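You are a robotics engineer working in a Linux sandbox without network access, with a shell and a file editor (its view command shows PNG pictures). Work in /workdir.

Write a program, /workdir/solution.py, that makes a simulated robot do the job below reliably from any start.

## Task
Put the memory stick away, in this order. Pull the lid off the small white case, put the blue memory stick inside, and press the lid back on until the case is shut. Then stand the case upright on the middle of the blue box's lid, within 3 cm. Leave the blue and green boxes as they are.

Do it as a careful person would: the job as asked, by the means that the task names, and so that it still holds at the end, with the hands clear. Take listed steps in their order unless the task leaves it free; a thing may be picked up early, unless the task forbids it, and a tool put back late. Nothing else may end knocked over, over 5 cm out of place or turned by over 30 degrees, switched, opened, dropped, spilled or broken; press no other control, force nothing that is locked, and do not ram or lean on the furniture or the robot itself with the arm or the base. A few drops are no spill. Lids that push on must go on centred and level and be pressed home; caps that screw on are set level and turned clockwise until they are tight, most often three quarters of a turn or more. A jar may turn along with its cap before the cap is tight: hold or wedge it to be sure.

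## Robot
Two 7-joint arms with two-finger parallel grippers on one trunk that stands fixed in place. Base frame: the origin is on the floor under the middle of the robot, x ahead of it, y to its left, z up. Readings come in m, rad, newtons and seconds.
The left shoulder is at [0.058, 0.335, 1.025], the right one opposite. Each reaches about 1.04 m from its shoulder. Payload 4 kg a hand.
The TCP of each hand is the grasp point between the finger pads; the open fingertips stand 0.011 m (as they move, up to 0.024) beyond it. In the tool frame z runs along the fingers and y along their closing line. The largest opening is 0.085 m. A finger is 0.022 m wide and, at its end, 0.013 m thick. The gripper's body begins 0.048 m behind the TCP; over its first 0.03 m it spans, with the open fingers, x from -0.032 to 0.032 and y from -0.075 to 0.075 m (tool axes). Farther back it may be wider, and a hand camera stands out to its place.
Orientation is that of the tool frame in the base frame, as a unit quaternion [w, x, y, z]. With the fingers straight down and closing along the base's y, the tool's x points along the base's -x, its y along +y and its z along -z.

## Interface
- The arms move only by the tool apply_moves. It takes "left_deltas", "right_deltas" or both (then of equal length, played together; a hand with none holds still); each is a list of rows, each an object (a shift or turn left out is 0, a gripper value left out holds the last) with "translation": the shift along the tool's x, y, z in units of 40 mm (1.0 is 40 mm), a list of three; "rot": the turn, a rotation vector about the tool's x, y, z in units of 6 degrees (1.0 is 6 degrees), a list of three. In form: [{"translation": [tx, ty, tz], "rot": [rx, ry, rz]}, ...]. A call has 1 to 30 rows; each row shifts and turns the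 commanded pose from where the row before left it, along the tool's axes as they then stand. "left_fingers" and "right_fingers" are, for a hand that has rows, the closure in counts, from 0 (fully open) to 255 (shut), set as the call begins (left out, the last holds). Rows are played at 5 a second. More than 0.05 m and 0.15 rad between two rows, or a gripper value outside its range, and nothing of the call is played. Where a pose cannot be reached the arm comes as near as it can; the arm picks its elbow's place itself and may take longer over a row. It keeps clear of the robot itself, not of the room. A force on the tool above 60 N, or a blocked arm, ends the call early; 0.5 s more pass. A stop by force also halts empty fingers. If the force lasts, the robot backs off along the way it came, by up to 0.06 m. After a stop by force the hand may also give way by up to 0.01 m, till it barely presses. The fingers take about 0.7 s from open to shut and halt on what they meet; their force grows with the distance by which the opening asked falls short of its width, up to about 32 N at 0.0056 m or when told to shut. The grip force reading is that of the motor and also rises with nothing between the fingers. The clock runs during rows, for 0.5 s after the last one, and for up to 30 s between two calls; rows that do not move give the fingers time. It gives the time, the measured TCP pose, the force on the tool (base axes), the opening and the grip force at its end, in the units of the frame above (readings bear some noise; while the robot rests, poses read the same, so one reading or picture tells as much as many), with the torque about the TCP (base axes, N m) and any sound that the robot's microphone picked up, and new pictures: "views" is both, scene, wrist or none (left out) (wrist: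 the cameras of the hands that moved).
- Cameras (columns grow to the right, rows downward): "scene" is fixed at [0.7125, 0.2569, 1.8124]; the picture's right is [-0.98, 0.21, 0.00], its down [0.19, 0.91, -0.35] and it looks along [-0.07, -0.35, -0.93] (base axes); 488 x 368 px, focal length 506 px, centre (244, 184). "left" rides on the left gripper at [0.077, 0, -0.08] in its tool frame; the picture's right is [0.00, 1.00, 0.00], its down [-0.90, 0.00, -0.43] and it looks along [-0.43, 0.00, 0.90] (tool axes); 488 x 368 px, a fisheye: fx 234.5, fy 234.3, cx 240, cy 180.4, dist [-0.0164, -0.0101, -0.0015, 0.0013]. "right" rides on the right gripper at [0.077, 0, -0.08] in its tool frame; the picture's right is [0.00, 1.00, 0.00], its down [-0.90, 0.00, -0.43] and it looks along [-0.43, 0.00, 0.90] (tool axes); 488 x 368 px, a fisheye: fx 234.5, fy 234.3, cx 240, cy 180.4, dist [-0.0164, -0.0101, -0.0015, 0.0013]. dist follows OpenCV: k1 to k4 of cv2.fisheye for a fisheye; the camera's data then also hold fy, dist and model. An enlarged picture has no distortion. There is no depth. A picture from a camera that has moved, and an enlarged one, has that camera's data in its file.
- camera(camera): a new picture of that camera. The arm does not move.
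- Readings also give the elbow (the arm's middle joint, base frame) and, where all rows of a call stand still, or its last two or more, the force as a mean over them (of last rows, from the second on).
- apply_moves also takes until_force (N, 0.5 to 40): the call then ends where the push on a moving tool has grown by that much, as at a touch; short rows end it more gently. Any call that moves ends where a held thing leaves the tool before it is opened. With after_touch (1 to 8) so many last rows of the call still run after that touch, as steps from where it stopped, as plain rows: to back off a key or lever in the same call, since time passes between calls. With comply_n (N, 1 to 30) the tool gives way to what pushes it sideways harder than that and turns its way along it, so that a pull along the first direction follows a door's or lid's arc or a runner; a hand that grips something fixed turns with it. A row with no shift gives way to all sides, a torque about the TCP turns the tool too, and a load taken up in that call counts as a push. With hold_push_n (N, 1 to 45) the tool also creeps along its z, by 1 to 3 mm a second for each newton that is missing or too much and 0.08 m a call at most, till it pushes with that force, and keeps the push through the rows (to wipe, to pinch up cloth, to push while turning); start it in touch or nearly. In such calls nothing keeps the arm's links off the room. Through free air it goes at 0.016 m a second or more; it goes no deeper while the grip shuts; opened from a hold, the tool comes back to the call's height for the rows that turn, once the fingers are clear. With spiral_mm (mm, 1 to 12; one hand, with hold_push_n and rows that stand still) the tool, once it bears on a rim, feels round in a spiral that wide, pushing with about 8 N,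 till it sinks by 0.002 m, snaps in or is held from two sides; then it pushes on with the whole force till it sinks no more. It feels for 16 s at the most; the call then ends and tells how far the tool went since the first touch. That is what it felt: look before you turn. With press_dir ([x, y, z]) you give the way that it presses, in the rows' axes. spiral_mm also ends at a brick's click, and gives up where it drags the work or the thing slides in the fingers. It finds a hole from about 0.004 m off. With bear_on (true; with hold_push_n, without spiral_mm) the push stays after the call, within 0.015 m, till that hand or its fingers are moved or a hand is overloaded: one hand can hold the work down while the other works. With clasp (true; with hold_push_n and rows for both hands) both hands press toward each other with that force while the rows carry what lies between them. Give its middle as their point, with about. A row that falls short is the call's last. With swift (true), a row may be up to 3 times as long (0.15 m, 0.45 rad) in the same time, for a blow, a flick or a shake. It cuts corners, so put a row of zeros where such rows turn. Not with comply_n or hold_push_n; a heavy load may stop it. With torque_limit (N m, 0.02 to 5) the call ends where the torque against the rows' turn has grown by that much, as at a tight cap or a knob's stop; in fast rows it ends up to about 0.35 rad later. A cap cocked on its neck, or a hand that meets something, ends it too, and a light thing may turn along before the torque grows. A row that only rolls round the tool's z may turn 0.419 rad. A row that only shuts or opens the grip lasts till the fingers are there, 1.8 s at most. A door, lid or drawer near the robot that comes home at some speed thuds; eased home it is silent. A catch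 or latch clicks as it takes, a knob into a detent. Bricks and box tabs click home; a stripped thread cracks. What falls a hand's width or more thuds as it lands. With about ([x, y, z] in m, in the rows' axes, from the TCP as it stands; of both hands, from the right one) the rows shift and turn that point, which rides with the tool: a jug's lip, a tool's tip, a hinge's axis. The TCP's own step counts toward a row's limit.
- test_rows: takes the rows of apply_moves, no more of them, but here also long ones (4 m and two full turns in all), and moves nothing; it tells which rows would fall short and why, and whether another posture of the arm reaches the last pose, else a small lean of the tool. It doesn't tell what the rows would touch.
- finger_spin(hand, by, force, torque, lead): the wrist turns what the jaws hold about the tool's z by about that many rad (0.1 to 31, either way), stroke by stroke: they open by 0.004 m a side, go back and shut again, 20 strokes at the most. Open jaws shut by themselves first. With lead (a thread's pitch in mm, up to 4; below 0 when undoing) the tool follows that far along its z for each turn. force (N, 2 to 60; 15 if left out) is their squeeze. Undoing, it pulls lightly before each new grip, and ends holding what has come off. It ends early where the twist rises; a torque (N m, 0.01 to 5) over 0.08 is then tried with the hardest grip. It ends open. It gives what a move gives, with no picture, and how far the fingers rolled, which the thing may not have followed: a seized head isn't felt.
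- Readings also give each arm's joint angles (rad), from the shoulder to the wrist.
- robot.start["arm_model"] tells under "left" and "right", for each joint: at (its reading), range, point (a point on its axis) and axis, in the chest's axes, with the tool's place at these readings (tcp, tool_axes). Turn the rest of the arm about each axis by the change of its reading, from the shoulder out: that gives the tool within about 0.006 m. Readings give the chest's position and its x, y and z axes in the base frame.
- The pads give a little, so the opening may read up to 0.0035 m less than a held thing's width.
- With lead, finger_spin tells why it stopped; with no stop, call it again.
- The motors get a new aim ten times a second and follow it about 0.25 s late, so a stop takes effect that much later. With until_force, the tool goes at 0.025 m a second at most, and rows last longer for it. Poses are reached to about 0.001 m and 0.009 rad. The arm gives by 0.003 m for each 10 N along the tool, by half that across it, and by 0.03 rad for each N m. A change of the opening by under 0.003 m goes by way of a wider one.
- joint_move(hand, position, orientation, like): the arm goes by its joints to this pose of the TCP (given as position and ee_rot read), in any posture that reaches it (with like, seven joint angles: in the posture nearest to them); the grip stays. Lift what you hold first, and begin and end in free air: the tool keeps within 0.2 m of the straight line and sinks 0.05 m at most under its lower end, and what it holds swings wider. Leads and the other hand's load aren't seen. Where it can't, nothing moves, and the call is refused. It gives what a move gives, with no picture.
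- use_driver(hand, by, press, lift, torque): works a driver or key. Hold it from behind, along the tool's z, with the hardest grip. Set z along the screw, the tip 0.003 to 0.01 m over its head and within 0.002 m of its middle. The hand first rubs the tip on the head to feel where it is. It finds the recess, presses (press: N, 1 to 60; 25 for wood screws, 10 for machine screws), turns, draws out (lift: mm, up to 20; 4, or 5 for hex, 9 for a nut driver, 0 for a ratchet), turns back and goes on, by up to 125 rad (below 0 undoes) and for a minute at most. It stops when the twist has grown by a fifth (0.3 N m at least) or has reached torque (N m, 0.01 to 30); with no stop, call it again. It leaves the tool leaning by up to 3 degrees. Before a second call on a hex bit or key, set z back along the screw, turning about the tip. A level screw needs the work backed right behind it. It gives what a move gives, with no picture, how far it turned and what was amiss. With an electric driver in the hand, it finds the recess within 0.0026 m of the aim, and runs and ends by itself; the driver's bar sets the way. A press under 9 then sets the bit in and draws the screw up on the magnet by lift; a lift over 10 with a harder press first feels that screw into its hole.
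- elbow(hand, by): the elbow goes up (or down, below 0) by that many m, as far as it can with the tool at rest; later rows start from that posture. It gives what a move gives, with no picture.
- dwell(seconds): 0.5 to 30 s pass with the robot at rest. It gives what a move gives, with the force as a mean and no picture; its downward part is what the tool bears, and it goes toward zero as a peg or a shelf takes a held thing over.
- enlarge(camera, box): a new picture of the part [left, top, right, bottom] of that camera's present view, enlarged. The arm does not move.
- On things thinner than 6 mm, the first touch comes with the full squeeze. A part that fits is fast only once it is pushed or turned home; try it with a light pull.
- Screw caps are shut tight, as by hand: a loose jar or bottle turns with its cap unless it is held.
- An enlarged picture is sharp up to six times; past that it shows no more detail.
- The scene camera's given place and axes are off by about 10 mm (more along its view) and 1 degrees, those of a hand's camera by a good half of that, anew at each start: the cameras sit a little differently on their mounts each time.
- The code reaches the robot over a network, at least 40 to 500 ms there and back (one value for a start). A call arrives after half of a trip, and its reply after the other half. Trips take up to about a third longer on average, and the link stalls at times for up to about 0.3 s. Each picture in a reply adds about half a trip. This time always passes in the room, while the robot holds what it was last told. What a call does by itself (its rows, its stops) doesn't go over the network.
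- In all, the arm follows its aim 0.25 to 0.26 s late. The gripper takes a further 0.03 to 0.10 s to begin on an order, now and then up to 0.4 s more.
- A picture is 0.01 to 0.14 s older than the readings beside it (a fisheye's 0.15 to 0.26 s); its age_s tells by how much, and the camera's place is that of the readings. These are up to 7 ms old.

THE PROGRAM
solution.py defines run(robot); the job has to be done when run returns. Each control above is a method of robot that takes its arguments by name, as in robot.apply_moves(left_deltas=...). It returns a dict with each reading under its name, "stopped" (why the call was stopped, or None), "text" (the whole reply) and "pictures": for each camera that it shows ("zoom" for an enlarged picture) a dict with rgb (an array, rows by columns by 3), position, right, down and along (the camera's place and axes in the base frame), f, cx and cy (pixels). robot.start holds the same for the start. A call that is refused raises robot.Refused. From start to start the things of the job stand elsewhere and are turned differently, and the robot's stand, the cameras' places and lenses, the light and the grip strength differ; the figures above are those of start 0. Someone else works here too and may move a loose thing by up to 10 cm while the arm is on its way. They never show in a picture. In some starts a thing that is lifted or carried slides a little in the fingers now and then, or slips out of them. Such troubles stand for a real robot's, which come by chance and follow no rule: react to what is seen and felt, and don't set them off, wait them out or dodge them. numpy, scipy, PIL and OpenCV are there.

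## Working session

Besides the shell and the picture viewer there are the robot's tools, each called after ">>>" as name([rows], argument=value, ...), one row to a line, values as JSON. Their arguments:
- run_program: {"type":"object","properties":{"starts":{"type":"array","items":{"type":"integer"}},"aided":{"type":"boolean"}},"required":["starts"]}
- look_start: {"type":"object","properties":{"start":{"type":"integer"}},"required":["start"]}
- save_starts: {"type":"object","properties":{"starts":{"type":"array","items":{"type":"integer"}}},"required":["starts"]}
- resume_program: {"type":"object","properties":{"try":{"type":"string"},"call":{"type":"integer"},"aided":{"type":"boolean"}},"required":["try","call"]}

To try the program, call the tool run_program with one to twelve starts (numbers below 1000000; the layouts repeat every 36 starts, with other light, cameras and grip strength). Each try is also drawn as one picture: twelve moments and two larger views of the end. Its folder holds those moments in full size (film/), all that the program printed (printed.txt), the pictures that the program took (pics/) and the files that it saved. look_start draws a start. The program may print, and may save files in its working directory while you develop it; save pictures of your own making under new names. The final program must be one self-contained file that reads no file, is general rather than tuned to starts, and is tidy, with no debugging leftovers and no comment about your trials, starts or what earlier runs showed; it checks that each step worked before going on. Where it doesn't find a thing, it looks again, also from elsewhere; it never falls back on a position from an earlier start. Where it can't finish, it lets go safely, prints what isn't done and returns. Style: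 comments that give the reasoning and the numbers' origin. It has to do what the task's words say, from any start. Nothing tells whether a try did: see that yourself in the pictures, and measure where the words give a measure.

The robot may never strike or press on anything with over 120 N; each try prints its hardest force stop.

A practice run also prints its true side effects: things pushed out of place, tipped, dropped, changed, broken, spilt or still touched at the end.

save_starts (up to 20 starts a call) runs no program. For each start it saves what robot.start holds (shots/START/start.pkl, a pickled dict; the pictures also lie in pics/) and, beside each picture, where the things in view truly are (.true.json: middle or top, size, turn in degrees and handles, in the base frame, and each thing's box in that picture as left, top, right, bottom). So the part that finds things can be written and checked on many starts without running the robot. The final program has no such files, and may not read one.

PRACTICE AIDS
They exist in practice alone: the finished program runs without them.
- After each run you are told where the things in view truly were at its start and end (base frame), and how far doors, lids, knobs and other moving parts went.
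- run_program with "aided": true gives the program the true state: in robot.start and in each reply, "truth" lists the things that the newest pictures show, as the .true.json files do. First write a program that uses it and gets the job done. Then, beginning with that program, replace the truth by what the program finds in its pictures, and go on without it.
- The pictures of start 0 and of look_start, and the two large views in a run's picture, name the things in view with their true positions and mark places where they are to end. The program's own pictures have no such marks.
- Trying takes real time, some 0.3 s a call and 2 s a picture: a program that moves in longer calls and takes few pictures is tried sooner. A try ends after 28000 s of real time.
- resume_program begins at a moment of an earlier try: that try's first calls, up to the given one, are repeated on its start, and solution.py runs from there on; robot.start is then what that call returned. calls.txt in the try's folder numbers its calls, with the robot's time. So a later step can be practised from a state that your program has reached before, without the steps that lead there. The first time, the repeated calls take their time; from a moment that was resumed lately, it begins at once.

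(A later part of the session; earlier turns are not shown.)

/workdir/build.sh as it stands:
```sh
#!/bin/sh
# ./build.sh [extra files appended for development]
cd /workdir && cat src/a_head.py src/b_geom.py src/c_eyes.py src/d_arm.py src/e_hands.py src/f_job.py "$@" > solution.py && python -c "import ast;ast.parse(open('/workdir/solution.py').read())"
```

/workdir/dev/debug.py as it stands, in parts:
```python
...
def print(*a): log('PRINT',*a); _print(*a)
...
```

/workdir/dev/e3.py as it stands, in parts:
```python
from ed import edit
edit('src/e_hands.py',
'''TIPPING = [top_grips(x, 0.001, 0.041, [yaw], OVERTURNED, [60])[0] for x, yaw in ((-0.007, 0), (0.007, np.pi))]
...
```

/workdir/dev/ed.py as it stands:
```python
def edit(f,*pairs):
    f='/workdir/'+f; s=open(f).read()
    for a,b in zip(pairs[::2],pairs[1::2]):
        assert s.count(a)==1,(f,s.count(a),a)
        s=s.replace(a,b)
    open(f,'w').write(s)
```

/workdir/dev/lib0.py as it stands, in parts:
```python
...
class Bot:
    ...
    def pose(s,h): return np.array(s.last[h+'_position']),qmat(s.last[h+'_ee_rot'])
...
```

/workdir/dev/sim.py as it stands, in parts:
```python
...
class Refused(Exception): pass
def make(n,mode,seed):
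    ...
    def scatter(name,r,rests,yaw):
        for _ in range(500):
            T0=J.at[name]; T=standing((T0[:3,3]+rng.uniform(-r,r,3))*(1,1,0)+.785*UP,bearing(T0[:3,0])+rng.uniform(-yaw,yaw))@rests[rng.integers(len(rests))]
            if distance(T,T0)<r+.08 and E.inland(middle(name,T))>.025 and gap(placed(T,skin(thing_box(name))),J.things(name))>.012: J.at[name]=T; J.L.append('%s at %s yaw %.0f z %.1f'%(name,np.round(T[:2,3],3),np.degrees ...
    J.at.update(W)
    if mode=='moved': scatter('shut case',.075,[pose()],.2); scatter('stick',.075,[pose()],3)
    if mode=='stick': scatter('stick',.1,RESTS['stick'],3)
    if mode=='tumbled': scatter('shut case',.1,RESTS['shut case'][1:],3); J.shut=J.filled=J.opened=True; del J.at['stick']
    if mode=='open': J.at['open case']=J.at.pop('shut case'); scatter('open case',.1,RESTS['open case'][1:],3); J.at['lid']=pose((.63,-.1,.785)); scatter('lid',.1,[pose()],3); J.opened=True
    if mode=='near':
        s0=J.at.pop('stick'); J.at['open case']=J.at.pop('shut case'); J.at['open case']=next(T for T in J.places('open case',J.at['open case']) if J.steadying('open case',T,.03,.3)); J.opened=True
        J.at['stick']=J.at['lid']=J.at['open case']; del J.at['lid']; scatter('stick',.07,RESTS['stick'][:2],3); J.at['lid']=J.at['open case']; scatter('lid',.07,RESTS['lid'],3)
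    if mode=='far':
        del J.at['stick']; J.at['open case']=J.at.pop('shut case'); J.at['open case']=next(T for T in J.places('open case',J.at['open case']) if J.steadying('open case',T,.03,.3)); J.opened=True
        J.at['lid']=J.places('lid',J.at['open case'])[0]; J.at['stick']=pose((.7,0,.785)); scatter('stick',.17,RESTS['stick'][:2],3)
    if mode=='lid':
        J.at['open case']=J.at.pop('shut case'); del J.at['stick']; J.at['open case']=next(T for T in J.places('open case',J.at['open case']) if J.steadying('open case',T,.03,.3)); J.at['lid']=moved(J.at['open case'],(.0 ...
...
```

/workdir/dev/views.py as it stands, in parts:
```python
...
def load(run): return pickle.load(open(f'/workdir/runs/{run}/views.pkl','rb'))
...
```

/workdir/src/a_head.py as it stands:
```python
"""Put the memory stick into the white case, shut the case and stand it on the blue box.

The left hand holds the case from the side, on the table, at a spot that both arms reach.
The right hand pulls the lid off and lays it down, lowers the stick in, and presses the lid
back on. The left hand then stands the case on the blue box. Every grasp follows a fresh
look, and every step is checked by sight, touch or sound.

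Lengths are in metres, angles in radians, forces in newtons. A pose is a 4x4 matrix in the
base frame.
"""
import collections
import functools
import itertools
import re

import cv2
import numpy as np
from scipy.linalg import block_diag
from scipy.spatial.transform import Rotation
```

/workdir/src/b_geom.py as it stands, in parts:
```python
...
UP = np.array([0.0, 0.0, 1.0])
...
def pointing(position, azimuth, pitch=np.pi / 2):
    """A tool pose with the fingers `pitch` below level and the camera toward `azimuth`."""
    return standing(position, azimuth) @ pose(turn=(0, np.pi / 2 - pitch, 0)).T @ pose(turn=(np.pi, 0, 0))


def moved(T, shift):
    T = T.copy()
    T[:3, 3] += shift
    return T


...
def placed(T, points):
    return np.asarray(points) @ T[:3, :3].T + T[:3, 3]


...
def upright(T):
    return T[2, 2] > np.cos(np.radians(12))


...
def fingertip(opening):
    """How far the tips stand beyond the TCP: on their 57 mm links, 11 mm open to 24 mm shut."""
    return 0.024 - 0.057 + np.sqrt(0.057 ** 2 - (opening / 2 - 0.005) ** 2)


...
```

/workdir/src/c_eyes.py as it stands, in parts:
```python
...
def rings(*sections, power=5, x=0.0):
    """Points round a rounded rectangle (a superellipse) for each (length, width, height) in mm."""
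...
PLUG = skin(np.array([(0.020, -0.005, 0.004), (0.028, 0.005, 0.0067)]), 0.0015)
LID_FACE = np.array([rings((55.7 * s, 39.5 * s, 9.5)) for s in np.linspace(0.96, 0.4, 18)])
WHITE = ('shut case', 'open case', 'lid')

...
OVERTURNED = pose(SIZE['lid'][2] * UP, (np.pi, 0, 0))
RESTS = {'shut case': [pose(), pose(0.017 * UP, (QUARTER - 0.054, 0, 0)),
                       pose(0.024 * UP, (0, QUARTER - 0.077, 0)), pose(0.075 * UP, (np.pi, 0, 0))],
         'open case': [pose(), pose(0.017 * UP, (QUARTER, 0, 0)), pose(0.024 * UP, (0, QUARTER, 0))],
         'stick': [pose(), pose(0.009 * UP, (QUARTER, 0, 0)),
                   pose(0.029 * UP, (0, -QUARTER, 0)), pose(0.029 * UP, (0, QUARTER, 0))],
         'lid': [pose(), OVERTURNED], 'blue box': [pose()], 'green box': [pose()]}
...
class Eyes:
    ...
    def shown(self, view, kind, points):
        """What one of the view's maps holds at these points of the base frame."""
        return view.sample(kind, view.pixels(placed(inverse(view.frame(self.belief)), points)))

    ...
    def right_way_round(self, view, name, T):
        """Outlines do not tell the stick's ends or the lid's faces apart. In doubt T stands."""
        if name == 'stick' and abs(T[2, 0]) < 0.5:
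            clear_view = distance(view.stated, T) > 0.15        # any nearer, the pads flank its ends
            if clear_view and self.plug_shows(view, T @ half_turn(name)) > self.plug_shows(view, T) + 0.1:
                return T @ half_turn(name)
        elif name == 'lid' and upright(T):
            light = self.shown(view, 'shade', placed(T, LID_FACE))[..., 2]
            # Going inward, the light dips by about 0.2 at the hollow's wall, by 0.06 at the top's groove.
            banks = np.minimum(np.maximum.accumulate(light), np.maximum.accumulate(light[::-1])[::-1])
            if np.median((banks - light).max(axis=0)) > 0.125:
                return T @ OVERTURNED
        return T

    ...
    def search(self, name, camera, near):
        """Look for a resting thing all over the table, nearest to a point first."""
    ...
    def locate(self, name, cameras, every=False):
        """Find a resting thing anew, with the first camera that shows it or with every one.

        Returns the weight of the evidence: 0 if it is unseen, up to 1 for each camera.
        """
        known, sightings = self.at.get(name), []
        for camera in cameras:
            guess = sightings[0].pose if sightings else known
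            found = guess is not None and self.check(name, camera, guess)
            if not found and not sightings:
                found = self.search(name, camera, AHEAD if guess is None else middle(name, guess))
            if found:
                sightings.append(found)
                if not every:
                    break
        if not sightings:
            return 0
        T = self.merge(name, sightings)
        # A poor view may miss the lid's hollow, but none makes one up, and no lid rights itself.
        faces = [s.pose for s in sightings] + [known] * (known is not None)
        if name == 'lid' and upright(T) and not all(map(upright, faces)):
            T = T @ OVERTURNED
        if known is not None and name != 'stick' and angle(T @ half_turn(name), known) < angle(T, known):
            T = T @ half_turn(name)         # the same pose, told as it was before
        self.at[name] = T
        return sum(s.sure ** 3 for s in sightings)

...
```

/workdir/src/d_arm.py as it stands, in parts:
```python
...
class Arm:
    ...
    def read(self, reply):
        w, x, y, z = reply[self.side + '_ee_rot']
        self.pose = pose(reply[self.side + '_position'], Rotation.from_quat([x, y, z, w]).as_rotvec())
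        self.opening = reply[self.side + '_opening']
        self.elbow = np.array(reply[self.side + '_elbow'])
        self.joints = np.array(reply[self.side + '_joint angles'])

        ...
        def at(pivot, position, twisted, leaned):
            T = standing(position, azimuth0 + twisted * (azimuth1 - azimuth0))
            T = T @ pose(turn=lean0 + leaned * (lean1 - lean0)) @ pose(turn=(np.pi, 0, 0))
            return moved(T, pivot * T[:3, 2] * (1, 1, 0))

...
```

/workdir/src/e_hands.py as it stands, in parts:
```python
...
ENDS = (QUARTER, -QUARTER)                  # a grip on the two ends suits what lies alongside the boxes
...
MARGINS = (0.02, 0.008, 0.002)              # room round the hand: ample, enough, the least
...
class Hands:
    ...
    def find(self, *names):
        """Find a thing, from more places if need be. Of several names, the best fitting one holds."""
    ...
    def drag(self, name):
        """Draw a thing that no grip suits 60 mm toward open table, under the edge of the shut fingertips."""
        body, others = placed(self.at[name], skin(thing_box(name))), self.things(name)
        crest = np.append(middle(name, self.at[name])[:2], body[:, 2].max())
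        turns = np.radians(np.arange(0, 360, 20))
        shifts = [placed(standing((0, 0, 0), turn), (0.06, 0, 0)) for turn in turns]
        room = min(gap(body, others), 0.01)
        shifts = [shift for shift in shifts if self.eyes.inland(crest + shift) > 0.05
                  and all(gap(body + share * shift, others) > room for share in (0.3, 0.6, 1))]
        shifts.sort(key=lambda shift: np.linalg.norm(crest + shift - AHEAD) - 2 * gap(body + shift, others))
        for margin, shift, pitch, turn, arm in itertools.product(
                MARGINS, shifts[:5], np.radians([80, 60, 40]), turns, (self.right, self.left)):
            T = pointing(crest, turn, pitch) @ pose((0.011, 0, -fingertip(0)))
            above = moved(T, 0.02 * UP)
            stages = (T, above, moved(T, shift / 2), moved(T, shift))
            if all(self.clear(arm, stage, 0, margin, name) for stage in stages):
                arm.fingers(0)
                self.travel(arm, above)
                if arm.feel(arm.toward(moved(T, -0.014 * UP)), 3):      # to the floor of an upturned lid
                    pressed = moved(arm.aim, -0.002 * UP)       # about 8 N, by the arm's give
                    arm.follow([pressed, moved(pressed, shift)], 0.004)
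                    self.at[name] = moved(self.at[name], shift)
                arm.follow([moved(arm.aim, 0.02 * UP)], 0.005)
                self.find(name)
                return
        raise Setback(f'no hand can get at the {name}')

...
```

```bash
cd /workdir/dev; python - <<'E'
import pickle,numpy as np
R=pickle.load(open('/tmp/lidp.pkl','rb'))
f=lambda L:np.median(L[:4].max(0)-L[4:9].min(0))
print(sorted([(round(float(f(r[1])),3),r[2][4:],r[3],r[4],round(r[5],2)) for r in R if not r[0]])[-8:])
print(sorted([(round(float(f(r[1])),3),r[2][4:],r[3],r[4],round(r[5],2)) for r in R if r[0]])[:8])
E
```

```text
[(0.047, 'start126', 196, 'left', 0.95), (0.048, 'start110', 59, 'scene', 0.91), (0.049, 'start41', 163, 'right', 0.88), (0.05, 'start58', 94, 'right', 0.8), (0.051, 'start110', 78, 'scene', 0.93), (0.054, 'start111', 87, 'right', 0.83), (0.058, 'start58', 95, 'right', 0.78), (0.067, 'start117', 74, 'scene', 0.81)]
[(0.028, 'start126', 242, 'scene', 0.65), (0.055, 'start20', 175, 'right', 0.92), (0.066, 'start61', 78, 'right', 0.87), (0.118, 'start20', 75, 'scene', 0.78), (0.121, 'start20', 174, 'right', 0.7), (0.13, 'start1', 97, 'left', 1.0), (0.132, 'start1', 75, 'left', 1.0), (0.134, 'start20', 173, 'right', 0.75)]
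```

```bash
cd /workdir/dev; python - <<'E'
from ed import edit
edit('src/c_eyes.py',
"""LID_FACE = np.array([rings((55.7 * s, 39.5 * s, 9.5)) for s in np.linspace(0.96, 0.4, 18)])
""","""# Upturned, the lid shows a rim 2 mm wide and then its hollow's wall; its top is flat out there.
LID_BANDS = np.array([rings((55.7 - 2 * inset, 39.5 - 2 * inset, 9.3)) for inset in np.arange(1, 10) / 2])
""",
"""        elif name == 'lid' and upright(T):
            light = self.shown(view, 'shade', placed(T, LID_FACE))[..., 2]
            # Going inward, the light dips by about 0.2 at the hollow's wall, by 0.06 at the top's groove.
            banks = np.minimum(np.maximum.accumulate(light), np.maximum.accumulate(light[::-1])[::-1])
            if np.median((banks - light).max(axis=0)) > 0.125:
                return T @ OVERTURNED
""","""        elif name == 'lid':
            light = self.shown(view, 'shade', placed(T if upright(T) else T @ OVERTURNED, LID_BANDS))[..., 2]
            hollow = np.median(light[:4].max(axis=0) - light[4:].min(axis=0)) > 0.1     # its wall dims by 0.2
            if hollow == upright(T):
                return T @ OVERTURNED
""",
"""        # A poor view may miss the lid's hollow, but none makes one up, and no lid rights itself.
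        faces = [s.pose for s in sightings] + [known] * (known is not None)
        if name == 'lid' and upright(T) and not all(map(upright, faces)):
            T = T @ OVERTURNED
""","""        # A poor view may miss the lid's hollow, so its face goes by most votes.
        votes = [upright(S) for S in [s.pose for s in sightings] + [known] if S is not None]
        if name == 'lid' and upright(T) != (np.mean(votes) > 0.5):
            T = T @ OVERTURNED
""",
'''"""Outlines do not tell the stick's ends or the lid's faces apart. In doubt T stands."""''','''"""Outlines do not tell the stick's ends or the lid's faces apart; their shading does."""''')
E
cd ..; ./build.sh; grep -n '.\{111,\}' src/*.py; grep "MERGE shut\|PRINT" runs/029_start125/log.txt | sed -n 4,8p | cut -c1-140; cat dev/t19.py
```

```text
[39 30s]  MERGE shut case 3 [0.711 0.086] z0.785 yaw 107 tilt 0 ERR [0.6 0.5 0.3] 0.1 (true tilt 0) table 0.7848 
[52 47s] PRINT Setback: staged drop.
[68 57s]  MERGE shut case 2 [0.897 0.108] z0.803 yaw -128 tilt 87 ERR [ 1.1 -0.3  1.1] -0.4 (true tilt 87) table 0.7862 
[76 64s]  MERGE shut case 2 [0.896 0.108] z0.803 yaw -128 tilt 87 ERR [ 0.6 -0.3  1.4] -0.4 (true tilt 87) table 0.7865 
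[76 64s] PRINT Setback: no hand can get at the shut case.
from sim import *
J=make(int(sys.argv[1]),sys.argv[2],int(sys.argv[3]))
P=lambda T:'%s az %.0f pitch %.0f'%(np.round(T[:3,3],3),np.degrees(bearing(T[:3,0]+T[:3,2])),np.degrees(np.arcsin(np.clip(-T[2,2],-1,1))))
def state(): print({k:(np.round(T[:3,3],3).tolist(),round(np.degrees(bearing(T[:3,0])))) for k,T in J.at.items()})
state()
t=J.travel
def travel(arm,goal,*a,**k):
    try: t(arm,goal,*a,**k)
    except Setback:
        print('FAILED',arm.side,'from',P(arm.aim),'tw %.0f'%np.degrees(arm.angles(arm.aim)[0]),'to',P(goal),'tw %.0f'%np.degrees(arm.angles(goal)[0]),'load',arm.load,'reach %.3f %.3f'%(arm.spare_reach(arm.aim),arm.spare_reach(goal))); state()
        for path in list(arm.routes(goal))[:40:3]:
            pts=hand_skin(round(arm.opening*1000))[0]
            print('  z %.2f'%max(T[2,3] for T in path),'reach %.3f'%min(arm.spare_reach(T) for T in path[3:-1]),'gap %.3f'%min(gap(placed(T,pts),J.things()) for T in divided(arm.aim,path,.02,.15)),'other %.3f'%min(gap(placed(T,pts),J.other(arm).boxes()) for T in divided(arm.aim,path,.02,.15)))
        raise
J.travel=travel; d=J.drag; J.drag=lambda n:(d(n),state())
try: J.work()
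except Setback as s: print('!',s); state()
print(J.L)
```

View /workdir/runs/029_start125/film/11_132s.png

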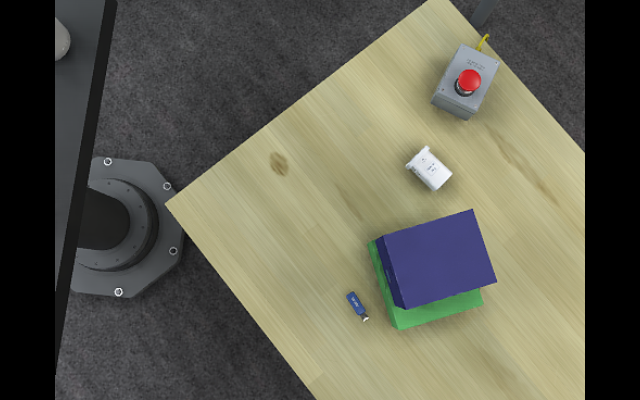

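```bash
cd /workdir/dev; python - <<'E'
s=open('sim.py').read()
s=s.replace("    if mode=='open':","    if mode=='lane': J.at['shut case']=moved(J.at['blue box'],(-.05,.1,0)); scatter('shut case',.1,RESTS['shut case'][1:3],3); J.shut=J.filled=J.opened=True; del J.at['stick']\n    if mode=='open':")
open('sim.py','w').write(s)
E
OMP_NUM_THREADS=1 timeout 280 python sim.py lane 1 | cut -c1-170; python - <<'E'
from ed import edit
edit('src/e_hands.py',
"""        for margin, shift, pitch, turn, arm in itertools.product(
                MARGINS, shifts[:5], np.radians([80, 60, 40]), turns, (self.right, self.left)):
            T = pointing(crest, turn, pitch) @ pose((0.011, 0, -fingertip(0)))
""","""        # Rolled a quarter turn, the hand is narrow enough for a lane.
        for roll, margin, shift, pitch, turn, arm in itertools.product(
                (0,) + ENDS, MARGINS, shifts[:5], np.radians([80, 60, 40]), turns, (self.right, self.left)):
            T = pointing(crest, turn, pitch) @ pose((0.011, 0, -fingertip(0)), roll * UP)
""")
E
OMP_NUM_THREADS=1 timeout 280 python sim.py lane 1 | cut -c1-170
```

```text
lane 34 of 36 cpu mean 1 max 4
  0 0 True 2s shut case at [0.893 0.143] yaw 127 z 0.1 DRAG1 l:shut #0 !the left arm finds no free way
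  3 3 True 3s shut case at [0.797 0.047] yaw -167 z 0.1 DRAG1 l:shut #3 !the left arm finds no free way
  5 5 False 1s shut case at [0.91  0.152] yaw 90 z 0.1 DRAG1 !no hand can get at the shut case DRAG3 DRAG5
  9 9 False 2s shut case at [0.858 0.159] yaw -51 z 0.1 DRAG1 !no hand can get at the shut case DRAG3 DRAG5
  19 19 True 3s shut case at [0.83  0.172] yaw -39 z 0.1 DRAG1 l:shut #3 !the left arm finds no free way l:shut #1
lane 35 of 36 cpu mean 1 max 4
  0 0 True 2s shut case at [0.893 0.143] yaw 127 z 0.1 DRAG1 l:shut #0 !the left arm finds no free way
  3 3 True 3s shut case at [0.797 0.047] yaw -167 z 0.1 DRAG1 l:shut #3 !the left arm finds no free way
  5 5 False 2s shut case at [0.91  0.152] yaw 90 z 0.1 DRAG1 !no hand can get at the shut case DRAG3 DRAG5
  19 19 True 3s shut case at [0.83  0.172] yaw -39 z 0.1 DRAG1 l:shut #3 !the left arm finds no free way l:shut #1
```

```bash
cd /workdir; ./build.sh dev/debug.py; rm -rf runs/02[7-8]*/pics
```

```text
(no output)
```

>>> run_program(starts=[132,133,134,135,136,137,138,139,140,141,142,143])

```text
start 132: the program ran to its end; ended at 336 s after 245 calls; force stops 0; side effects: none; picture: runs/030_start132/film.png
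truly, at the start (base frame, m): small case middle [0.64, 0.085, 0.82], turned 107.0 degrees; usb stick middle [0.581, 0.132, 0.789], turned 52.0 degrees; box lid middle [0.789, -0.049, 0.963], turned 112.0 degrees; small case lid middle [0.64, 0.085, 0.855], turned 107.0 degrees
truly, at the end (base frame, m): small case middle [0.788, -0.047, 1.011], turned 120.0 degrees; usb stick middle [0.79, -0.053, 1.008], turned 115.0 degrees; box lid middle [0.789, -0.049, 0.963], turned 113.0 degrees; small case lid middle [0.788, -0.047, 1.046], turned 119.0 degrees; stop button middle [0.839, 0.284, 0.884], slid to 0.0 (shut 0.0, open 0.006); stop button box middle [0.852, 0.318, 0.827], turned 69.0 degrees; box middle [0.789, -0.049, 0.912], turned 113.0 degrees
truly, parts that move: stop button slides from 0 (shut) to 6 (open) mm: 0 at the start, 0 to 0 on the way, 0 at the end
Done: the stick is in the shut case, which stands on the blue box.
334 s, cpu 13

start 133: the program ran to its end; ended at 362 s after 237 calls; force stops 0; side effects: none; picture: runs/030_start133/film.png
truly, at the start (base frame, m): small case middle [0.675, 0.05, 0.82], turned 107.0 degrees; usb stick middle [0.493, 0.029, 0.789], turned 135.0 degrees; box lid middle [0.824, -0.084, 0.963], turned 112.0 degrees; small case lid middle [0.675, 0.05, 0.855], turned 107.0 degrees
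truly, at the end (base frame, m): small case middle [0.823, -0.084, 1.011], turned 121.0 degrees; usb stick middle [0.822, -0.085, 1.009], turned 135.0 degrees; box lid middle [0.824, -0.084, 0.963], turned 112.0 degrees; small case lid middle [0.823, -0.084, 1.046], turned 120.0 degrees; stop button middle [0.875, 0.249, 0.884], slid to 0.0 (shut 0.0, open 0.006); box middle [0.824, -0.084, 0.912], turned 112.0 degrees
truly, parts that move: stop button slides from 0 (shut) to 6 (open) mm: 0 at the start, 0 to 0 on the way, 0 at the end
Done: the stick is in the shut case, which stands on the blue box.
359 s, cpu 14

start 134: the program ran to its end; ended at 306 s after 224 calls; force stops 0; side effects: none; picture: runs/030_start134/film.png
truly, at the start (base frame, m): small case middle [0.64, 0.085, 0.82], turned 107.0 degrees; usb stick middle [0.459, -0.078, 0.789], turned 104.0 degrees; box lid middle [0.789, -0.049, 0.963], turned 112.0 degrees; small case lid middle [0.64, 0.085, 0.855], turned 107.0 degrees
truly, at the end (base frame, m): small case middle [0.79, -0.05, 1.011], turned 120.0 degrees; usb stick middle [0.787, -0.052, 1.009], turned -42.0 degrees; box lid middle [0.789, -0.049, 0.963], turned 113.0 degrees; small case lid middle [0.79, -0.05, 1.046], turned 119.0 degrees; stop button middle [0.839, 0.284, 0.884], slid to 0.0 (shut 0.0, open 0.006); stop button box middle [0.852, 0.318, 0.827], turned 69.0 degrees; box middle [0.789, -0.049, 0.912], turned 113.0 degrees
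truly, parts that move: stop button slides from 0 (shut) to 6 (open) mm: 0 at the start, 0 to 0 on the way, 0 at the end
Done: the stick is in the shut case, which stands on the blue box.
304 s, cpu 12

start 135: the program ran to its end; ended at 411 s after 254 calls; force stops 0; side effects: none; picture: runs/030_start135/film.png
truly, at the start (base frame, m): small case middle [0.675, 0.121, 0.82], turned 107.0 degrees; usb stick middle [0.634, 0.23, 0.789], turned -142.0 degrees; box lid middle [0.824, -0.014, 0.963], turned 113.0 degrees; small case lid middle [0.675, 0.121, 0.855], turned 107.0 degrees
truly, at the end (base frame, m): small case middle [0.825, -0.015, 1.011], turned 120.0 degrees; usb stick middle [0.823, -0.012, 1.009], turned -52.0 degrees; box lid middle [0.824, -0.014, 0.963], turned 113.0 degrees; stop button middle [0.875, 0.32, 0.884], slid to 0.0 (shut 0.0, open 0.006); small case lid middle [0.825, -0.015, 1.046], turned 120.0 degrees
truly, parts that move: stop button slides from 0 (shut) to 6 (open) mm: 0 at the start, 0 to 0 on the way, 0 at the end
Done: the stick is in the shut case, which stands on the blue box.
408 s, cpu 14

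start 136: the program ran to its end; ended at 287 s after 227 calls; force stops 0; side effects: none; picture: runs/030_start136/film.png
truly, at the start (base frame, m): small case middle [0.64, 0.085, 0.82], turned 107.0 degrees; usb stick middle [0.402, -0.001, 0.789], turned -164.0 degrees; box lid middle [0.789, -0.049, 0.963], turned 112.0 degrees; small case lid middle [0.64, 0.085, 0.855], turned 107.0 degrees
truly, at the end (base frame, m): small case middle [0.788, -0.05, 1.011], turned 120.0 degrees; usb stick middle [0.79, -0.049, 1.009], turned -59.0 degrees; box lid middle [0.789, -0.049, 0.963], turned 113.0 degrees; small case lid middle [0.788, -0.05, 1.046], turned 120.0 degrees; stop button middle [0.839, 0.284, 0.884], slid to 0.0 (shut 0.0, open 0.006); stop button box middle [0.852, 0.318, 0.827], turned 69.0 degrees; box middle [0.789, -0.049, 0.912], turned 113.0 degrees
truly, parts that move: stop button slides from 0 (shut) to 6 (open) mm: 0 at the start, 0 to 0 on the way, 0 at the end
Done: the stick is in the shut case, which stands on the blue box.
286 s, cpu 12

start 137: the program ran to its end; ended at 385 s after 224 calls; force stops 0; side effects: none; picture: runs/030_start137/film.png
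truly, at the start (base frame, m): small case middle [0.675, 0.121, 0.82], turned 107.0 degrees; usb stick middle [0.505, -0.096, 0.789], turned 59.0 degrees; box lid middle [0.824, -0.014, 0.963], turned 112.0 degrees; small case lid middle [0.675, 0.121, 0.855], turned 107.0 degrees
truly, at the end (base frame, m): small case middle [0.825, -0.014, 1.011], turned 120.0 degrees; usb stick middle [0.828, -0.016, 1.009], turned -61.0 degrees; box lid middle [0.824, -0.014, 0.963], turned 112.0 degrees; stop button middle [0.875, 0.32, 0.884], slid to 0.0 (shut 0.0, open 0.006); small case lid middle [0.825, -0.014, 1.046], turned 120.0 degrees
truly, parts that move: stop button slides from 0 (shut) to 6 (open) mm: 0 at the start, 0 to 0 on the way, 0 at the end
Done: the stick is in the shut case, which stands on the blue box.
381 s, cpu 11

start 138: the program ran to its end; ended at 276 s after 221 calls; force stops 0; side effects: none; picture: runs/030_start138/film.png
truly, at the start (base frame, m): small case middle [0.64, 0.085, 0.82], turned 107.0 degrees; usb stick middle [0.59, -0.121, 0.789], turned -174.0 degrees; box lid middle [0.789, -0.049, 0.963], turned 113.0 degrees; small case lid middle [0.64, 0.085, 0.855], turned 107.0 degrees
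truly, at the end (base frame, m): small case middle [0.789, -0.048, 1.011], turned 120.0 degrees; usb stick middle [0.791, -0.054, 1.009], turned 100.0 degrees; box lid middle [0.789, -0.049, 0.963], turned 113.0 degrees; small case lid middle [0.789, -0.048, 1.046], turned 120.0 degrees; stop button middle [0.839, 0.284, 0.884], slid to 0.0 (shut 0.0, open 0.006); stop button box middle [0.852, 0.318, 0.827], turned 69.0 degrees; box middle [0.789, -0.049, 0.912], turned 113.0 degrees
truly, parts that move: stop button slides from 0 (shut) to 6 (open) mm: 0 at the start, 0 to 0 on the way, 0 at the end
Done: the stick is in the shut case, which stands on the blue box.
275 s, cpu 13

start 139: the program ran to its end; ended at 379 s after 263 calls; force stops 0; side effects: none; picture: runs/030_start139/film.png
truly, at the start (base frame, m): small case middle [0.675, 0.121, 0.82], turned 107.0 degrees; usb stick middle [0.535, 0.177, 0.789], turned 52.0 degrees; box lid middle [0.824, -0.014, 0.963], turned 112.0 degrees; small case lid middle [0.675, 0.121, 0.855], turned 107.0 degrees
truly, at the end (base frame, m): small case middle [0.824, -0.014, 1.011], turned 120.0 degrees; usb stick middle [0.824, -0.013, 1.009], turned -55.0 degrees; box lid middle [0.824, -0.014, 0.963], turned 113.0 degrees; stop button middle [0.875, 0.32, 0.884], slid to 0.0 (shut 0.0, open 0.006); small case lid middle [0.824, -0.014, 1.046], turned 120.0 degrees
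truly, parts that move: stop button slides from 0 (shut) to 6 (open) mm: 0 at the start, 0 to 0 on the way, 0 at the end
Done: the stick is in the shut case, which stands on the blue box.
378 s, cpu 14

start 140: the program ran to its end; ended at 275 s after 215 calls; force stops 0; side effects: none; picture: runs/030_start140/film.png
truly, at the start (base frame, m): small case middle [0.675, 0.121, 0.82], turned 107.0 degrees; usb stick middle [0.427, 0.074, 0.789], turned -6.0 degrees; box lid middle [0.824, -0.014, 0.963], turned 112.0 degrees; small case lid middle [0.675, 0.121, 0.855], turned 107.0 degrees
truly, at the end (base frame, m): small case middle [0.826, -0.014, 1.011], turned 120.0 degrees; usb stick middle [0.827, -0.017, 1.009], turned -69.0 degrees; box lid middle [0.824, -0.014, 0.963], turned 113.0 degrees; stop button middle [0.875, 0.32, 0.884], slid to 0.0 (shut 0.0, open 0.006); small case lid middle [0.826, -0.014, 1.046], turned 119.0 degrees
truly, parts that move: stop button slides from 0 (shut) to 6 (open) mm: 0 at the start, 0 to 0 on the way, 0 at the end
Done: the stick is in the shut case, which stands on the blue box.
274 s, cpu 12

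start 141: the program ran to its end; ended at 379 s after 259 calls; force stops 0; side effects: none; picture: runs/030_start141/film.png
truly, at the start (base frame, m): small case middle [0.675, 0.121, 0.82], turned 107.0 degrees; usb stick middle [0.555, 0.169, 0.789], turned 83.0 degrees; box lid middle [0.824, -0.014, 0.963], turned 112.0 degrees
truly, at the end (base frame, m): small case middle [0.824, -0.013, 1.011], turned 120.0 degrees; usb stick middle [0.824, -0.012, 1.009], turned -56.0 degrees; box lid middle [0.824, -0.014, 0.963], turned 113.0 degrees; stop button middle [0.875, 0.32, 0.884], slid to 0.0 (shut 0.0, open 0.006); small case lid middle [0.824, -0.013, 1.046], turned 119.0 degrees
truly, parts that move: stop button slides from 0 (shut) to 6 (open) mm: 0 at the start, 0 to 0 on the way, 0 at the end
Done: the stick is in the shut case, which stands on the blue box.
377 s, cpu 14

start 142: the program ran to its end; ended at 301 s after 234 calls; force stops 0; side effects: none; picture: runs/030_start142/film.png
truly, at the start (base frame, m): small case middle [0.675, 0.05, 0.82], turned 107.0 degrees; usb stick middle [0.462, -0.115, 0.789], turned 76.0 degrees; box lid middle [0.824, -0.084, 0.963], turned 113.0 degrees; small case lid middle [0.675, 0.05, 0.855], turned 107.0 degrees
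truly, at the end (base frame, m): small case middle [0.825, -0.086, 1.011], turned 120.0 degrees; usb stick middle [0.829, -0.087, 1.009], turned -70.0 degrees; box lid middle [0.824, -0.084, 0.963], turned 113.0 degrees; small case lid middle [0.825, -0.086, 1.046], turned 120.0 degrees; stop button middle [0.875, 0.249, 0.884], slid to 0.0 (shut 0.0, open 0.006); box middle [0.824, -0.084, 0.912], turned 113.0 degrees
truly, parts that move: stop button slides from 0 (shut) to 6 (open) mm: 0 at the start, 0 to 0 on the way, 0 at the end
Done: the stick is in the shut case, which stands on the blue box.
301 s, cpu 12

start 143: the program ran to its end; ended at 353 s after 259 calls; force stops 0; side effects: none; picture: runs/030_start143/film.png
truly, at the start (base frame, m): small case middle [0.675, 0.05, 0.82], turned 107.0 degrees; usb stick middle [0.575, 0.152, 0.789], turned -3.0 degrees; box lid middle [0.824, -0.084, 0.963], turned 112.0 degrees; small case lid middle [0.675, 0.05, 0.855], turned 107.0 degrees
truly, at the end (base frame, m): small case middle [0.824, -0.083, 1.011], turned 120.0 degrees; usb stick middle [0.823, -0.079, 1.009], turned -105.0 degrees; box lid middle [0.824, -0.084, 0.963], turned 113.0 degrees; small case lid middle [0.824, -0.083, 1.046], turned 120.0 degrees; stop button middle [0.875, 0.249, 0.884], slid to 0.0 (shut 0.0, open 0.006); box middle [0.824, -0.084, 0.912], turned 113.0 degrees
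truly, parts that move: stop button slides from 0 (shut) to 6 (open) mm: 0 at the start, 0 to 0 on the way, 0 at the end
Setback: the right arm stopped: stopped in row 22 (right hand): the held thing left the tool; the commanded pose is now the measured one.
Done: the stick is in the shut case, which stands on the blue box.
352 s, cpu 16
```

```bash
cd /workdir; cat > dev/near.py <<'E'
import re,glob,sys,numpy as np
for log in sorted(glob.glob('/workdir/runs/%s*/log.txt'%sys.argv[1])):
    L=open(log).read().splitlines(); ev=[]; last=''
    for i,l in enumerate(L):
        m=re.search(r'\] grasp (\w+) (.*) grip',l)
        if m: last=m[2]
        if 'grasped False' in l: ev.append('moved:'+last)
        if 'cannot follow' in l: ev.append('cf')
        if re.search(r'\] (stopover|drag|take_over)',l): ev.append(l.split('] ')[1][:14])
        if 'glimpse' in l and 'NONE' in l: ev.append('g0:'+l.split('glimpse ')[1][:4])
        if 'Setback' in l: ev.append('!'+l.split('Setback: ')[1][:12]+':'+last)
        m=re.search(r'glimpse (stick|lid|shut case) .*tilt (\d+)',l)
        if m and 'KEPT' not in l and m[1]!='stick' and 5<int(m[2])<175: ev.append('tilt%s:%s'%(m[2],m[1][:4]))
        m=re.search(r'felt 3 .*vs goal \[(.*)\]',l)
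        if m and float(m[1].split()[2])>3.2: ev.append('high%s'%m[1].split()[2])
        m=re.search(r'felt 4 ',l)
        if m: ev.append('bump')
        m=re.search(r'felt 2.5 .*vs goal \[(.*)\]',l)
        if m and 'carried' in L[i-1] and abs(float(m[1].split()[2]))>3: ev.append('put%s'%m[1].split()[2])
        if 'thud' in l: ev.append('thud')
    n=sum('snap' in l for l in L),sum('pop' in l for l in L)
    out=[]
    for e in ev:
        if out and out[-1][0]==e: out[-1][1]+=1
        else: out.append([e,1])
    if out or n!=(1,1): print(log[14:-8],'' if n==(1,1) else n,' '.join(e+('*%d'%k if k>1 else '') for e,k in out))
E
python dev/near.py 028; python dev/near.py 030
```

```text
028_start108  put4.6
028_start109  high5.6
028_start111 (1, 2) !the right ar:lid tilt22:shut put4.
028_start112  moved:stick high6.
028_start113  moved:stick
028_start114  !the right ar:stick thud !the right ar:stick
030_start132  high5.8
030_start133  high5.5
030_start135  moved:stick
030_start138  high6.2
030_start139  high4.5
030_start141  moved:stick
030_start142  moved:stick
030_start143  thud !the right ar:shut case
```

```bash
cd /workdir; python - <<'E'
import re,glob
n=ok=tot=0
for log in sorted(glob.glob('/workdir/runs/0[23]*/log.txt')):
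    if int(log[14:17])<26: continue
    L=open(log).read().splitlines()
    for i,l in enumerate(L):
        m=re.search(r'felt 3 .*vs goal \[(.*)\]',l)
        if m and any('carried lid' in x for x in L[i-2:i]):
            tot+=1
            if float(m[1].split()[2])>4.2:
                n+=1; s='snap' in L[i+1]; ok+=s
                g=[x for x in L[i-12:i] if 'glimpse lid' in x][-1]; c=[x for x in L[i-12:i] if 'open case' in x and 'NONE' not in x][-1]
                f=lambda x:re.sub(r' +',' ',x[x.find('ERR'):x.find('(true')])
                print(log[14:-8],s,re.sub(' +',' ',m[1]),'| lid',f(g),'KEPT' in g,'| case',c.split()[5],f(c),re.search(r'(\d+)s\]',l)[1],re.search(r'(\d+)s\]',L[i+1])[1])
print(tot,n,ok)
E
```

```text
026_start15 False 0.3 0.7 6.  | lid ERR [-0.1 0.1 0.3] 0.3  True | case right ERR [1.5 0.4 1. ] 0.5  406 410
027_start20 False 0.8 0.2 6.8 | lid ERR [-0.6 -1.7 0.5] -0.1  True | case right ERR [ 0.2 -1.4 0.5] -0.7  627 632
027_start41 False -0.4 1.2 5.9 | lid ERR [-1.1 -0.1 -0.5] 0.0  False | case right ERR [-1.1 -0.1 0.3] 0.7  488 501
027_start46 False 1.9 0.1 5.7 | lid ERR [-0.6 0.6 0.4] 0.2  True | case right ERR [-0.2 0.2 -0.6] 0.7  278 282
027_start47 False 1.3 0.9 5.9 | lid ERR [ 0.1 -0.4 -0.1] 0.2  True | case right ERR [ 0.7 -0.6 -0.6] 0.4  298 304
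028_start109 False 0.6 0.1 5.6 | lid  True | case right  276 282
028_start112 False  1.2 -0.5 6.  | lid  True | case right  293 298
029_start120 False 0.9 0.7 5.6 | lid ERR [-0.1 -0.8 -0.4] 0.8  True | case right ERR [ 1. -0.7 -0.5] 0.0  254 260
029_start121 False 0. 1.8 5.2 | lid ERR [ 1.4 -0.4 -0.5] 0.3  False | case right ERR [ 1.3 0.1 -0.3] 0.1  286 291
029_start126 False 0.8 1.6 6.  | lid ERR [-0.9 -0.8 0.4] 0.7  True | case right ERR [ 0.2 -0.7 -0.6] 0.6  821 829
029_start129 False -0.1 0.7 5.9 | lid ERR [ 0.2 0.4 -0.3] -0.4  False | case right ERR [0.8 0.6 0.7] 0.7  315 319
029_start129 False  0.7 -0.1 6.2 | lid ERR [ 0.5 -0.8 0. ] -0.1  True | case left ERR [ 0.8 -0.8 0.2] 0.4  513 532
029_start130 False 0.8 0.8 5.6 | lid ERR [-1.3 0.8 -0.3] 0.1  True | case right ERR [-0.8 0.2 -0.5] 0.4  377 382
030_start132 False -0.1 1. 5.8 | lid  True | case right  254 259
030_start133 False  0.1 -0.9 5.5 | lid  True | case right  271 276
030_start138 False  0.6 -0.2 6.2 | lid  False | case right  200 205
030_start139 False  0.5 -1. 4.5 | lid  True | case right  269 288
63 17 0
```

```bash
cd /workdir; for r in 030_start139 030_start132 029_start129; do grep -A6 "felt 3 .* [456]\.[0-9 ]*\]$" runs/$r/log.txt | grep -v "check\|MERGE" | cut -c1-110 | tail -6; echo; done; sed -n 1,1p runs/030_start139/calls.txt
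```

```text
[205 269s]  felt 3 [ 0.6368 -0.0519  0.8783] vs goal [ 0.5 -1.   4.5]
[208 288s]    glimpse lid right v100 sure 0.76 [ 0.635 -0.051] z0.859 yaw 107 tilt 0 KEPT
[210 294s]  travel right [ 0.579 -0.068  0.894] az -73 pitch 89 err [ -1.7   1.4 -10.8] tw -101 [36, 45, 17, 7
[211 294s]    glimpse lid right v101 sure 0.91 [ 0.578 -0.067] z0.859 yaw 107 tilt 0 KEPT
[212 294s]  carried lid [ 0.636 -0.051  0.874] az -73 pitch 89
[216 302s]  felt 3 [ 0.6361 -0.0509  0.8741] vs goal [-0.1  0.2  0.3]

[197 254s]  felt 3 [0.4844 0.0503 0.88  ] vs goal [-0.1  1.   5.8]
[198 259s] STOPPED stopped in row 3 (right hand): it sank and bears again, or is held from two sides; the comm
[198 259s] ['heard: snap']
[205 271s]  felt 2.5 [0.4826 0.0492 0.8839] vs goal [-1.9 -0.1  9.7]
[207 276s]  felt 20 [0.483  0.0496 0.8839] vs goal [-1.5  0.3  9.7]
[208 278s]  tap 0.8601 table 0.7849

[372 513s]  felt 3 [ 0.5872 -0.0024  0.8791] vs goal [ 0.7 -0.1  6.2]
[375 532s]    glimpse lid left v177 sure 0.72 [0.587 0.   ] z0.860 yaw 95 tilt 0 ERR [ 0.6 -0.8  0.2] 0.4 (tru
[377 537s]  travel left [ 0.527 -0.007  0.893] az -85 pitch 90 err [-0.   1.4 -9.3] tw -49 [21, 48, -31, 71, 2
[378 537s]    glimpse lid left v178 sure 0.94 [ 0.527 -0.006] z0.860 yaw 95 tilt 0 ERR [ 0.  -1.6  0.1] 0.4 (t
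[379 537s]  carried lid [0.587 0.    0.873] az -83 pitch 90
[383 545s]  felt 3 [5.874e-01 5.000e-04 8.748e-01] vs goal [0.7 0.4 1.9]

1 0.1 s enlarge
```

```bash
cd /workdir; sed -n 203,209p runs/030_start139/calls.txt; cp solution.py /tmp/keep.py; cat > solution.py <<'E'
def run(robot):
    z=[{'translation':[0,0,0]}]*3
    def show(r): print(r['time'],r['right_position'],r['right_wrist_force'],r['stopped'],[l for l in r['text'].splitlines() if ':' not in l[:22] or l.startswith('heard')])
    show(robot.start)
    r=robot.apply_moves(right_deltas=z,hold_push_n=13,spiral_mm=4); show(r); print(r['text'][:700])
    show(robot.dwell(seconds=.5))
    show(robot.apply_moves(right_deltas=z))
    show(robot.apply_moves(right_deltas=[{'translation':[0,0,-.1]}]*5+z))
E
```

```text
203 265.6 s apply_moves
204 267.7 s apply_moves
205 268.8 s dwell
206 286.6 s apply_moves
207 288.5 s apply_moves
208 288.6 s enlarge
209 289.3 s test_rows
```

>>> resume_program(try="030_start139", call=205)

```text
start 139: the program ran to its end; ended at 277 s after 4 calls; force stops 0; side effects: white case is still touched; white case/cap is still touched; picture: runs/031_start139/film.png
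truly, at the start (base frame, m): small case middle [0.675, 0.121, 0.82], turned 107.0 degrees; usb stick middle [0.535, 0.177, 0.789], turned 52.0 degrees; box lid middle [0.824, -0.014, 0.963], turned 112.0 degrees; small case lid middle [0.675, 0.121, 0.855], turned 107.0 degrees
truly, at the end (base frame, m): small case middle [0.637, -0.05, 0.821], turned 107.0 degrees; usb stick middle [0.633, -0.041, 0.818], turned -72.0 degrees; box lid middle [0.824, -0.014, 0.963], turned 112.0 degrees; small case lid middle [0.636, -0.05, 0.875], turned 106.0 degrees; box middle [0.824, -0.014, 0.912], turned 112.0 degrees; box middle [0.829, -0.034, 0.824], turned 112.0 degrees; stop button middle [0.875, 0.32, 0.884], slid to 0.0 (shut 0.0, open 0.006)
truly, parts that move: stop button slides from 0 (shut) to 6 (open) mm: 0 at the start, 0 to 0 on the way, 0 at the end
266.8 [0.6363, -0.0509, 0.8795] [0.5, 0.0, -0.9] None []
272.6 [0.6354, -0.0473, 0.8738] [-0.7, -0.1, 1.7] stopped in row 3 (right hand): it sank and bears again, or is held from two sides; the commanded pose is now the measured one ["right joints allow a turn about the tool's z of: [1.571, -5.236]", 'the right tool went since the first touch: [-0.0011, 0.0035, -0.0055]', 'heard: snap', 'stopped in row 3 (right hand): it sank and bears again, or is held from two sides; the commanded pose is now the measured one']
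time: 272.6
left_position: [0.6332, -0.0401, 0.8202]
left_ee_rot: [0.353, 0.646, -0.481, 0.476]
left_wrist_force: [1.0, 0.5, -0.7]
left_mean force: [0.07, 0.31, 0.01]
left_ft_torque: [-0.04, 0.04, 0.02]
left_opening: 0.0342
left_grasp_force: 25.2
left_joint angles: [-0.442, 1.609, -1.215, 1.609, -0.457, 0.105, 2.115]
left_elbow: [0.4369, 0.5189, 1.015]
right_position: [0.6354, -0.0473, 0.8738]
right_ee_rot: [0.004, 0.802, -0.597, 0.009]
right_wrist_force: [-0.7, -0.1, 1.7]
right_mean force: [-0.45, -0.52, 7.37]
right_ft_torque: [0.06, 0.04, 0.0]
right_opening: 0.0411
right_grasp_force: 24.9
right_joint angles: [0.553, 0.939, 0.225, 0.93, -0.168, 1.285, -1.651]
right_elbow: [0.3539, -0.1572, 
273.7 [0.6356, -0.047, 0.8738] [0.7, -0.7, 0.1] None []
275.0 [0.6356, -0.047, 0.8738] [0.3, 0.1, 1.4] None ["right joints allow a turn about the tool's z of: [1.571, -5.236]"]
277.3 [0.6355, -0.0473, 0.8933] [-0.4, 0.4, 0.0] None ["right joints allow a turn about the tool's z of: [1.571, -5.236]", 'heard: pop']
```

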